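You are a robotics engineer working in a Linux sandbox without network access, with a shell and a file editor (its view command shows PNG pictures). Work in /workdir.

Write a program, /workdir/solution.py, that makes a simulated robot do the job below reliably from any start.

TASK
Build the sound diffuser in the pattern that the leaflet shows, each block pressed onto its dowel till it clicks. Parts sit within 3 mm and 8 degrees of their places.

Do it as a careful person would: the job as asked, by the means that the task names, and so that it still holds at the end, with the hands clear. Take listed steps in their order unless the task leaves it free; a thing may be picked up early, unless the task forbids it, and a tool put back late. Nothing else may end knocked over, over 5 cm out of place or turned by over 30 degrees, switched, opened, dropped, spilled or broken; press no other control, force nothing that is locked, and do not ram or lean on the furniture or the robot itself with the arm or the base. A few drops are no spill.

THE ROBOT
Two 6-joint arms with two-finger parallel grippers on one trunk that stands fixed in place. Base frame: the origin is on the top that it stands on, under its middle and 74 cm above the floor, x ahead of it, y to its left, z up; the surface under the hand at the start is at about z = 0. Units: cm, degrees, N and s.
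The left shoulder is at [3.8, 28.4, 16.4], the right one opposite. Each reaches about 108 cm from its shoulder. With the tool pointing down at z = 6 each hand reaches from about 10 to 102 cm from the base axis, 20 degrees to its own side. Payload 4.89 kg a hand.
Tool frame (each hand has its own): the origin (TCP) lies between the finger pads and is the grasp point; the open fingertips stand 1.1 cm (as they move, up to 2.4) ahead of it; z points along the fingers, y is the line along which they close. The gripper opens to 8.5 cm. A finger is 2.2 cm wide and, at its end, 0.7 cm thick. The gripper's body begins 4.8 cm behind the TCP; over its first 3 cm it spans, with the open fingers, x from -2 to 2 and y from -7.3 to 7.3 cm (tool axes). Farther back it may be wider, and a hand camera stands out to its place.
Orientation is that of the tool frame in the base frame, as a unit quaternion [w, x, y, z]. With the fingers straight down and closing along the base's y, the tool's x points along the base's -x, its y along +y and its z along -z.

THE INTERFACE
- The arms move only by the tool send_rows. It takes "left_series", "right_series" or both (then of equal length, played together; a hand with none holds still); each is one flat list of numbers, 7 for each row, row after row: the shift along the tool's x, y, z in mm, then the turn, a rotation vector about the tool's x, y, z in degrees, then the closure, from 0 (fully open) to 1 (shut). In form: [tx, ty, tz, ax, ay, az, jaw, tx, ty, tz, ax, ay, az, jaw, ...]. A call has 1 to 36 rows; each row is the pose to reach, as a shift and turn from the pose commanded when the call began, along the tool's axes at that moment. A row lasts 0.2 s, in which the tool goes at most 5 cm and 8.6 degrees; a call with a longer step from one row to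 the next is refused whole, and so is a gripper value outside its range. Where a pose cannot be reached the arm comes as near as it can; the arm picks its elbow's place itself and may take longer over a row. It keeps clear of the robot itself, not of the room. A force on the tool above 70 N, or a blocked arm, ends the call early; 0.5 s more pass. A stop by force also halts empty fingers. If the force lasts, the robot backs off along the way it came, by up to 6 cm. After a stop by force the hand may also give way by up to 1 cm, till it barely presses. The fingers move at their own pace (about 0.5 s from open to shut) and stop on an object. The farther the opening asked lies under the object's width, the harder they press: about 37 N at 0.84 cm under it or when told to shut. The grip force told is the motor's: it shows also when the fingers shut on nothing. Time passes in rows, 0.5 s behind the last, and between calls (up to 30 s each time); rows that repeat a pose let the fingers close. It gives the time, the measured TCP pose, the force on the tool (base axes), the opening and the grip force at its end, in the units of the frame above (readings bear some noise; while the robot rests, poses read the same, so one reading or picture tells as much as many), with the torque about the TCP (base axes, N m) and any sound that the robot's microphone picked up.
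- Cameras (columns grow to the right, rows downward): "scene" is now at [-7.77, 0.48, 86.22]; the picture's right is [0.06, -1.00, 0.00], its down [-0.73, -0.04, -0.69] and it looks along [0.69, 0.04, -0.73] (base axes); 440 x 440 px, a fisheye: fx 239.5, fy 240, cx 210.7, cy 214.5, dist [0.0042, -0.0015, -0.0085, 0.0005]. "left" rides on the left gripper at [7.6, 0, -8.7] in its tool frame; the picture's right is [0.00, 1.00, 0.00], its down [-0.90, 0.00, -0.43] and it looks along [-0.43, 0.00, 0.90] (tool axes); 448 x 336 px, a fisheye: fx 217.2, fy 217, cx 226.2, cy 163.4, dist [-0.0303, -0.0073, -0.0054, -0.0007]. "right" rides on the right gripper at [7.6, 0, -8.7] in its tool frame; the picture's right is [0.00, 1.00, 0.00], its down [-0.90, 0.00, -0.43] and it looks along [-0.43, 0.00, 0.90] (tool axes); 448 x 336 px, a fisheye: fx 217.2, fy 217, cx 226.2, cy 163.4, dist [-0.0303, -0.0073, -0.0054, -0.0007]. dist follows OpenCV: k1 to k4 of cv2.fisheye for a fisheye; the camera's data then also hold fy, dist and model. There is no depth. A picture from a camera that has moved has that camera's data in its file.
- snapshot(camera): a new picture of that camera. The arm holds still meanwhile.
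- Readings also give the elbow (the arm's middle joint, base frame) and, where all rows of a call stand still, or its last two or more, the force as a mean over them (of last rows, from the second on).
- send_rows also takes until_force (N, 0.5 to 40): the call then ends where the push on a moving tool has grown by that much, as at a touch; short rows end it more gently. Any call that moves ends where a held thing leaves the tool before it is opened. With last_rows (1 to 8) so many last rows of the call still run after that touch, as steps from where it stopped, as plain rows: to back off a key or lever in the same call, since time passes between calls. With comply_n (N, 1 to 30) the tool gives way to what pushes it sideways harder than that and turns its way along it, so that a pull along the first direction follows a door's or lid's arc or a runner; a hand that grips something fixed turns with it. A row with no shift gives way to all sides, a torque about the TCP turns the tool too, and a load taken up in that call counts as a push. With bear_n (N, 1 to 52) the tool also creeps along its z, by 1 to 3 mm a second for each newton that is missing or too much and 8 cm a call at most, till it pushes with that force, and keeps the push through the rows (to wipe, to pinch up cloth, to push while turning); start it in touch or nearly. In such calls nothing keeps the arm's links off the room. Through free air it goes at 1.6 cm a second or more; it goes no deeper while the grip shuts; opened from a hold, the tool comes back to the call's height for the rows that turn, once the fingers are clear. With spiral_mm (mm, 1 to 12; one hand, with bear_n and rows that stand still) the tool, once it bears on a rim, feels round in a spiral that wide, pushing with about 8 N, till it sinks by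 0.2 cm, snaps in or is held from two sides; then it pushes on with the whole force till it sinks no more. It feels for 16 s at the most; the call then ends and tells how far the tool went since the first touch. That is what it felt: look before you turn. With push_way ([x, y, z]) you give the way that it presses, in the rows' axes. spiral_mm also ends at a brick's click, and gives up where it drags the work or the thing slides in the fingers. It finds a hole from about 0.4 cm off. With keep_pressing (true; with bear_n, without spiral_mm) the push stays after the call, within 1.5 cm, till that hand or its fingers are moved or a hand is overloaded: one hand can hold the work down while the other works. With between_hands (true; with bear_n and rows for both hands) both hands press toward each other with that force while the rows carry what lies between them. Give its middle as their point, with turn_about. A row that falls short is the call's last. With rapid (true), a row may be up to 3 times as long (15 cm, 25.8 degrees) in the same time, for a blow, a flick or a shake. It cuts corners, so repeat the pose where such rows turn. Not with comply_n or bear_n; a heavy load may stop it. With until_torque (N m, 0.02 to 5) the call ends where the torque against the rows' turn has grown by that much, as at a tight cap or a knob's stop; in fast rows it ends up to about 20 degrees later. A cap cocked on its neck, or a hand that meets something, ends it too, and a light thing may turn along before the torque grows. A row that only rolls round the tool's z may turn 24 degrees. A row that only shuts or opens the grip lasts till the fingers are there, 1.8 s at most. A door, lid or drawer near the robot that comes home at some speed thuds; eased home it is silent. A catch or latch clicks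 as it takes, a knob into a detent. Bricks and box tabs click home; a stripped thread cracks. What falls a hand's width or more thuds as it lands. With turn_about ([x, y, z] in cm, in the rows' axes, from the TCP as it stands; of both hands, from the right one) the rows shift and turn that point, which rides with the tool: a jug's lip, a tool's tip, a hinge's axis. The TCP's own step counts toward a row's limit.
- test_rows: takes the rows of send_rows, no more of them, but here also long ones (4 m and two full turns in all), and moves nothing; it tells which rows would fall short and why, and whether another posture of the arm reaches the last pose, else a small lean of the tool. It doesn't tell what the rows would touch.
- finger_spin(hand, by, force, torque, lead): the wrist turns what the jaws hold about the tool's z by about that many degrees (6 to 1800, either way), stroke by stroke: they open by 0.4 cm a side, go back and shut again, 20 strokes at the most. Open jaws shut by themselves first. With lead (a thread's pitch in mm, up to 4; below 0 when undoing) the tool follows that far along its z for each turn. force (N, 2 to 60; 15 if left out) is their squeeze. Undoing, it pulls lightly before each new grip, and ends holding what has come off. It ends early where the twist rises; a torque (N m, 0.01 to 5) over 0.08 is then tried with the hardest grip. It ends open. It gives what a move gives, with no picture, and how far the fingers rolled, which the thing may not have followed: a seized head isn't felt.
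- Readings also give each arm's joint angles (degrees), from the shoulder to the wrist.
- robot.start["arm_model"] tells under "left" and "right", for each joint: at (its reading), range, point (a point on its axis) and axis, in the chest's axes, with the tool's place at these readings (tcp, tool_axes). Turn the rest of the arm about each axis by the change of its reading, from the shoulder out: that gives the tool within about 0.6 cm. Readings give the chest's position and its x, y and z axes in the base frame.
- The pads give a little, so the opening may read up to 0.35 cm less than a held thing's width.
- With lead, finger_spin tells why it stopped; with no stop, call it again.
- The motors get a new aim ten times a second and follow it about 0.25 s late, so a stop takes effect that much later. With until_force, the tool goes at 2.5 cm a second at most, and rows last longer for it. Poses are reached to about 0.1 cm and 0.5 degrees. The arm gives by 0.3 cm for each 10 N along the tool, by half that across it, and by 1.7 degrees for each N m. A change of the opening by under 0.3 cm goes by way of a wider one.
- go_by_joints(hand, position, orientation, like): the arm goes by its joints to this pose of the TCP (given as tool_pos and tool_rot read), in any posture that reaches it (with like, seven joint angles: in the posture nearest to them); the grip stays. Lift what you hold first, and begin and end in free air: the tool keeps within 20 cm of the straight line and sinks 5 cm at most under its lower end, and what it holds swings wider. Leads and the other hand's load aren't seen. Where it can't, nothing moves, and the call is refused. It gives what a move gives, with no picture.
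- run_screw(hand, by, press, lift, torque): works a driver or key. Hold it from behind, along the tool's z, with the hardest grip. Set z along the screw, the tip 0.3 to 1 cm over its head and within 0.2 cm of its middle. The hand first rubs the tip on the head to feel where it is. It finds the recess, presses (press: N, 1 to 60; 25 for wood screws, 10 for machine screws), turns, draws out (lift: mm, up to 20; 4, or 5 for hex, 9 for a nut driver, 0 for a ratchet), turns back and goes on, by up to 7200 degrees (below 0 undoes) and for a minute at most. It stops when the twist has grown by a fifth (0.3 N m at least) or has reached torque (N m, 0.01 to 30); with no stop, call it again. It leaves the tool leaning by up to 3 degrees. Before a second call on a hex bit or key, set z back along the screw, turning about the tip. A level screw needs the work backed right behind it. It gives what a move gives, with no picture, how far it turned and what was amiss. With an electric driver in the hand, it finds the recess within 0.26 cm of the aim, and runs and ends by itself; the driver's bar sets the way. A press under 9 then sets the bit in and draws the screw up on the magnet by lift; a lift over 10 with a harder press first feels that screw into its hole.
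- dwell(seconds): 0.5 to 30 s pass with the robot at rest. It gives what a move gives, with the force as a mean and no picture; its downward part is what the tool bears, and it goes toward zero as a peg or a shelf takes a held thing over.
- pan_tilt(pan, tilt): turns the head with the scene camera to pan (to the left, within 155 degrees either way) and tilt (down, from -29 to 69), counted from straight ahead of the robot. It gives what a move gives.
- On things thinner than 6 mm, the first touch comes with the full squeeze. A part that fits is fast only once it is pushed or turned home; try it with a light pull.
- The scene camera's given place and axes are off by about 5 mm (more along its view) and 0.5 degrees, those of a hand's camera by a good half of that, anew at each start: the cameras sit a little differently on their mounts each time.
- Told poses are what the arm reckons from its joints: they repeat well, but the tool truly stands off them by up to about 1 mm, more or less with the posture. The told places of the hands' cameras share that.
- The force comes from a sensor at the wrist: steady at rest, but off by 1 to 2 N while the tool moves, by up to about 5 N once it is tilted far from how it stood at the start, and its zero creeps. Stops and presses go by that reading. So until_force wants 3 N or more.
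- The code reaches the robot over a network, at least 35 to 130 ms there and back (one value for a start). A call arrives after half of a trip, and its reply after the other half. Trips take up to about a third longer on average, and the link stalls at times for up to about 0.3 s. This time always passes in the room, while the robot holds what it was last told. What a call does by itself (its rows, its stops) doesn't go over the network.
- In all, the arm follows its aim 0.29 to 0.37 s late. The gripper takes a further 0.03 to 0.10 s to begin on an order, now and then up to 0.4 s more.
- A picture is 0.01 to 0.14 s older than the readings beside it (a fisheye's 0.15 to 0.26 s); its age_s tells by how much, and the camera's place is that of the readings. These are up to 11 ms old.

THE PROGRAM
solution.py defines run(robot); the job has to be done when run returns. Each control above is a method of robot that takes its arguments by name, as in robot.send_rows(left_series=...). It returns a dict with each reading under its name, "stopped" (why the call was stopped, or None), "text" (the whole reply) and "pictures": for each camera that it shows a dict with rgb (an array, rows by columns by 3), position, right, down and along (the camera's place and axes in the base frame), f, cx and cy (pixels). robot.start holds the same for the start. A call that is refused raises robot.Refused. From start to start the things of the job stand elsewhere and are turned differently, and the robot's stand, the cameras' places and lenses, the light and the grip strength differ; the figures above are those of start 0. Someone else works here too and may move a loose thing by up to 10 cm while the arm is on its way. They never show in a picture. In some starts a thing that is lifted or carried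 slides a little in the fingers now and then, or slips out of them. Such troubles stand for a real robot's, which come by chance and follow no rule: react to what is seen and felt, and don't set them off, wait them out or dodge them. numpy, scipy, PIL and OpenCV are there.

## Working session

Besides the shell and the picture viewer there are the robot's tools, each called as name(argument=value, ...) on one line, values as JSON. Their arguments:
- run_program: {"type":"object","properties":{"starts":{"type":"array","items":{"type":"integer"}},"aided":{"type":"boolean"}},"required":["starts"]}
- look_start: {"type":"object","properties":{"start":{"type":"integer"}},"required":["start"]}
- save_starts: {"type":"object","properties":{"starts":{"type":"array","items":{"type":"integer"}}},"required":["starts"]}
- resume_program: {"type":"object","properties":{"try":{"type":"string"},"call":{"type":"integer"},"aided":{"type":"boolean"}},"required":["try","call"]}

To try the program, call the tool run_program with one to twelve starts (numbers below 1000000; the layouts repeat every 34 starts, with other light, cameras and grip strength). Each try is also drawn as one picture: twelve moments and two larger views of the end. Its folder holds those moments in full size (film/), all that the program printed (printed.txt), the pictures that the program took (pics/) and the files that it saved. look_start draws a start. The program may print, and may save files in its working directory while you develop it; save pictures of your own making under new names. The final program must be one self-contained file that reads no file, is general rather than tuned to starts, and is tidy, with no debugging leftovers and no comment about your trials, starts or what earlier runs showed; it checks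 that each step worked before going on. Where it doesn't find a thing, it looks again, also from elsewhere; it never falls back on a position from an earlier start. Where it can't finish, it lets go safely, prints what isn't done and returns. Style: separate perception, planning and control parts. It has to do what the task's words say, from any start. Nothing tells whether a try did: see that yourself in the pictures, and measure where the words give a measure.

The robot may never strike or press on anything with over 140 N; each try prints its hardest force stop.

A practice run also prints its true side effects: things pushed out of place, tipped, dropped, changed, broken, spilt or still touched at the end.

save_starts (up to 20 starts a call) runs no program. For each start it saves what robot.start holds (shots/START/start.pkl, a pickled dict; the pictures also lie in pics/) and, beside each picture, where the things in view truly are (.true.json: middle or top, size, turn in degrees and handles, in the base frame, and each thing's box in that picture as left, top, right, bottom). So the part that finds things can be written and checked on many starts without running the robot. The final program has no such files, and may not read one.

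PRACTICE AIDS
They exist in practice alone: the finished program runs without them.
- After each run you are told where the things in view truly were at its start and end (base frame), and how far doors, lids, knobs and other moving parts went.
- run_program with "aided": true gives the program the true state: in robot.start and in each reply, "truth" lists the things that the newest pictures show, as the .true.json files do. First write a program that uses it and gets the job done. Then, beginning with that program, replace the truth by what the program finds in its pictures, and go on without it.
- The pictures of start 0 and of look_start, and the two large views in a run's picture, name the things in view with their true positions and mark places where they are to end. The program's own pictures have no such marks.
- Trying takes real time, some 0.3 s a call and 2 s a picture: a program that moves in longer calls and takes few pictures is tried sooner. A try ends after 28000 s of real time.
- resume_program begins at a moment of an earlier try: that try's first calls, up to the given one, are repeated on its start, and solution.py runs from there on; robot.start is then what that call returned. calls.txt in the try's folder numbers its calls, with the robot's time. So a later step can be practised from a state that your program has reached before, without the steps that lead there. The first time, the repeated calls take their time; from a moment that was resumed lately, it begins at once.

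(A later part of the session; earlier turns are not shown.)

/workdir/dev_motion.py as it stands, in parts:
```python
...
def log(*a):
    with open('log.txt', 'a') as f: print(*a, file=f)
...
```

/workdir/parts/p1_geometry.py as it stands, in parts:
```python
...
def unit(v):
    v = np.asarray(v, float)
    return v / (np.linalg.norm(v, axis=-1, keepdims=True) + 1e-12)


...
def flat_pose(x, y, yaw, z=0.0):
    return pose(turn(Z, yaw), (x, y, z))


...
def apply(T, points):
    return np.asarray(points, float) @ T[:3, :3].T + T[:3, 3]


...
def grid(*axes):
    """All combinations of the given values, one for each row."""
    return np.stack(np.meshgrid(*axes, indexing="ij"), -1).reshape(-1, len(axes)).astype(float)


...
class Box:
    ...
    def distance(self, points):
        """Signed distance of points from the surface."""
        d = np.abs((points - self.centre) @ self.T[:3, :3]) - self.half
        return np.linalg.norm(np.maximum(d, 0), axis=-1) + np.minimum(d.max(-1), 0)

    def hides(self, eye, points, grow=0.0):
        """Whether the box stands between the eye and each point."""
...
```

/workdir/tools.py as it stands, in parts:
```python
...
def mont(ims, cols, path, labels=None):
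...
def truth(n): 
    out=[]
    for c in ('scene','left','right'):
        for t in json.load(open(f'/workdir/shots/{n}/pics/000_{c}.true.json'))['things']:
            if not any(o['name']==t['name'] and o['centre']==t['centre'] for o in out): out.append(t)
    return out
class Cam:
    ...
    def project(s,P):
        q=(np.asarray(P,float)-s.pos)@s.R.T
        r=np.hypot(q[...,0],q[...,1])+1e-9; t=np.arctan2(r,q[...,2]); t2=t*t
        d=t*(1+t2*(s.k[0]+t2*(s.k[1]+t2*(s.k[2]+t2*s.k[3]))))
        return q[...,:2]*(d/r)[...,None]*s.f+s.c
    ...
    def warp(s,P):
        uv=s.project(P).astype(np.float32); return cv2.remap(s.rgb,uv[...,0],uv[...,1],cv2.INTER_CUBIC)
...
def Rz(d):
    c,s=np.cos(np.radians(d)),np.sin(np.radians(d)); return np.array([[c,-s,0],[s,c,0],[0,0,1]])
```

View /workdir/v/a.png

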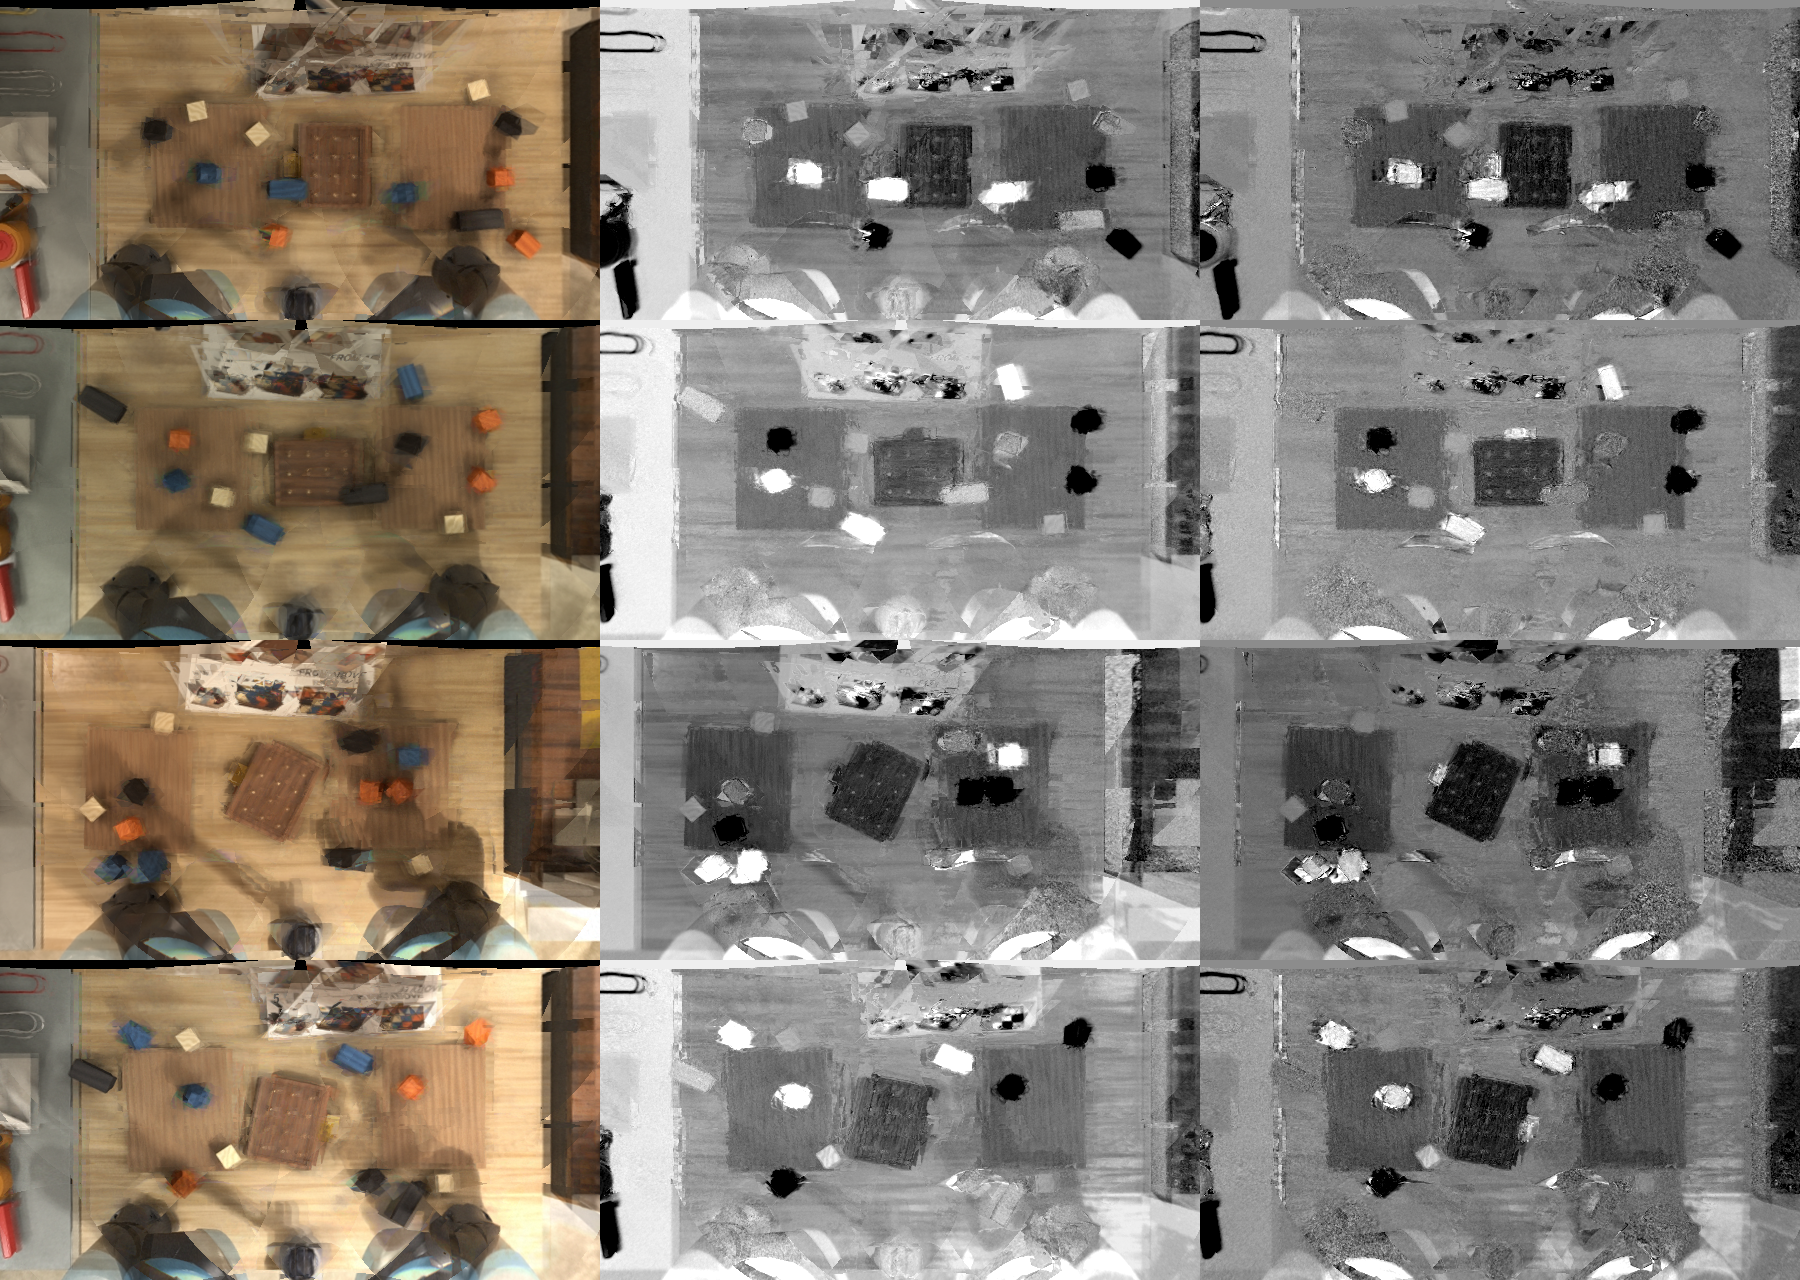

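```bash
cd /workdir; cat > an2.py <<'EOF'
from tools import *; import core
runs=[1,2,7,10,11,16,20,24,25,28]
def feat(rgb):
    L=np.log(rgb.astype(float)+4); return np.stack([L[...,1]-L[...,0],L[...,2]-L[...,1],np.log(rgb.mean(-1)+4)],-1)
D={}
for n in runs:
    S=pickle.load(open(f'runs/008_start{n}/shots.pkl','rb')); T=pickle.load(open(f'runs/008_start{n}/truth.pkl','rb'))
    B=[t for t in T if t['name']=='diffuser block'][:12]
    bx=[core.Box(core.flat_pose(*t['centre'][:2],t['yaw'],t['centre'][2]),t['size']) for t in B]
    big=[core.Box(core.flat_pose(*t['centre'][:2],t['yaw'],t['centre'][2]),np.array(t['size'])+(3,3,0)) for t in T if t['name'] in('block board','diffuser frame','diffuser leaflet')]
    G=core.grid(np.arange(20,70,1.),np.arange(-50,50,1.),[0]); G=G[np.min([b.distance(G) for b in big+bx],0)>2.5]
    ref={}
    for s in S:
        if s['tag']!='survey': continue
        c=Cam(s['pic']); f=feat(cv2.GaussianBlur(c.rgb,(0,0),0.8))
        def samp(P,skip=None):
            uv=c.project(P); ok=(uv[...,1]>2)&(uv[...,1]<195)&(np.hypot(uv[...,0]-226,uv[...,1]-163)<190)
            for b in bx:
                if b is not skip: ok&=~b.hides(c.pos,P,1.)
            uv=uv[ok].round().astype(int); return f[uv[:,1],uv[:,0]]
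        tb=samp(G)
        if len(tb)<50: continue
        r=np.median(tb,0); ref.setdefault(s['cam'],[]).append(r)
        D.setdefault('table',[]).append(tb-r)
        for t in T:
            if t['name'] in('block board','diffuser frame'):
                P=core.apply(core.flat_pose(*t['centre'][:2],t['yaw'],1.5),core.grid(np.arange(-8,8),np.arange(-8,5),[0])); D.setdefault(t['name'],[]).append(samp(P)-r)
        for t,b in zip(B,bx):
            if t['tilt'] or t['centre'][0]<24: continue
            g=np.linspace(-.6,.6,4)
            for ax in range(3):
                for sg in (-1,1):
                    nrm=b.T[:3,ax]*sg; ctr=b.centre+nrm*b.half[ax]
                    if core.unit(c.pos-ctr)@nrm<0.4: continue
                    P=core.apply(b.T,core.grid(*[[sg] if a==ax else g for a in range(3)])*b.half)
                    D.setdefault('%g %s'%(t['size'][2],'top' if ax==2 else 'side'),[]).append(samp(P,b)-r)
    print(n,*[(k,np.round(np.mean(v,0),2),np.round(np.std(v,0),3)) for k,v in ref.items()])
for k in sorted(D):
    a=np.concatenate(D[k]); print('%-15s'%k,len(a),*[np.round(np.percentile(a[:,i],[2,15,50,85,98]),2) for i in range(3)])
EOF
python3 an2.py | sed 's/array//g'
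```

```text
1 ('left', ([-0.22, -0.29,  4.62]), ([0.006, 0.014, 0.046])) ('right', ([-0.24, -0.35,  4.66]), ([0.012, 0.021, 0.088]))
2 ('left', ([-0.2 , -0.36,  4.79]), ([0.006, 0.014, 0.059])) ('right', ([-0.22, -0.35,  4.82]), ([0.03 , 0.062, 0.2  ]))
7 ('left', ([-0.16, -0.35,  4.76]), ([0.007, 0.017, 0.046])) ('right', ([-0.16, -0.35,  4.86]), ([0.012, 0.021, 0.09 ]))
10 ('left', ([-0.2 , -0.34,  4.79]), ([0.01 , 0.016, 0.029])) ('right', ([-0.21, -0.37,  4.78]), ([0.007, 0.012, 0.032]))
11 ('left', ([-0.24, -0.37,  4.94]), ([0.01 , 0.023, 0.078])) ('right', ([-0.21, -0.38,  5.  ]), ([0.003, 0.008, 0.087]))
16 ('left', ([-0.16, -0.35,  4.94]), ([0.005, 0.013, 0.042])) ('right', ([-0.14, -0.32,  4.89]), ([0.012, 0.037, 0.089]))
20 ('left', ([-0.15, -0.34,  4.97]), ([0.004, 0.012, 0.075])) ('right', ([-0.09, -0.27,  5.22]), ([0.018, 0.036, 0.149]))
24 ('left', ([-0.18, -0.31,  4.98]), ([0.006, 0.015, 0.032])) ('right', ([-0.17, -0.31,  5.12]), ([0.008, 0.022, 0.084]))
25 ('left', ([-0.16, -0.29,  5.04]), ([0.007, 0.018, 0.088])) ('right', ([-0.19, -0.31,  5.17]), ([0.018, 0.033, 0.143]))
28 ('left', ([-0.24, -0.37,  4.71]), ([0.003, 0.007, 0.052])) ('right', ([-0.25, -0.38,  4.78]), ([0.01 , 0.012, 0.044]))
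10.5 side       693 [-0.11 -0.05  0.01  0.05  0.08] [-0.04  0.06  0.13  0.19  0.24] [-1.94 -1.78 -1.57 -1.36 -1.15]
10.5 top        942 [0.01 0.07 0.09 0.12 0.14] [0.1  0.19 0.23 0.26 0.29] [-1.16 -0.95 -0.79 -0.62 -0.45]
3 side          839 [-0.13 -0.06 -0.01  0.02  0.06] [-0.19 -0.11 -0.03  0.02  0.07] [-1.02 -0.73 -0.31  0.05  0.29]
3 top           1471 [0.01 0.04 0.06 0.08 0.15] [-0.05  0.01  0.05  0.08  0.1 ] [0.02 0.2  0.32 0.43 0.6 ]
5.5 side        896 [-0.66 -0.61 -0.55 -0.49 -0.2 ] [-0.81 -0.68 -0.56 -0.42 -0.12] [-1.42 -1.02 -0.75 -0.55 -0.32]
5.5 top         1452 [-0.51 -0.47 -0.43 -0.35 -0.21] [-0.43 -0.35 -0.27 -0.2  -0.11] [-0.59 -0.32 -0.14 -0.03  0.14]
8 side          550 [0.19 0.34 0.44 0.49 0.53] [0.34 0.45 0.54 0.57 0.61] [-1.71 -1.33 -0.96 -0.7  -0.49]
8 top           893 [0.15 0.36 0.4  0.44 0.47] [0.39 0.49 0.53 0.55 0.58] [-0.7  -0.48 -0.34 -0.22 -0.06]
block board     18012 [-0.14 -0.12 -0.09 -0.07 -0.05] [-0.1  -0.05 -0.02  0.01  0.04] [-0.93 -0.54 -0.28 -0.1   0.08]
diffuser frame  13427 [-0.21 -0.18 -0.14 -0.1  -0.04] [-0.12 -0.06  0.    0.06  0.11] [-0.93 -0.7  -0.48 -0.29 -0.08]
table           52223 [-0.06 -0.02  0.    0.02  0.1 ] [-0.08 -0.04  0.    0.05  0.2 ] [-0.61 -0.13  0.    0.11  0.3 ]
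```

```bash
cd /workdir
python3 -c "
from tools import *
S=pickle.load(open('runs/004_start0/shots.pkl','rb'))
C=[Cam(r['pictures'][c]) for c,r,l in S]
S2=pickle.load(open(f'runs/008_start20/shots.pkl','rb'))
ims=[]
for c,ctr,yaw in ((C[3],[62.4,4.4],-87),(C[4],[62.4,4.4],-87),(Cam(S2[20]['pic']),[61.5,-7.5],-91),(Cam(S2[0]['pic']),[61.5,-7.5],-91)):
    U,V=np.meshgrid(np.arange(-24,24,.07),np.arange(32,-2,-.07))
    a=np.radians(63)
    P=np.stack([U,-9.65+V*np.cos(a),V*np.sin(a)],-1)@Rz(yaw).T+[*ctr,0]
    im=c.warp(P)
    for k in range(0,34,2): im[int(k/.07),::6]=(0,255,0)
    for k in range(0,48,2): im[::6,int(k/.07)]=(0,255,0)
    ims.append(im)
mont(ims,2,'v/a.png')
"
```

```text
(no output)
```

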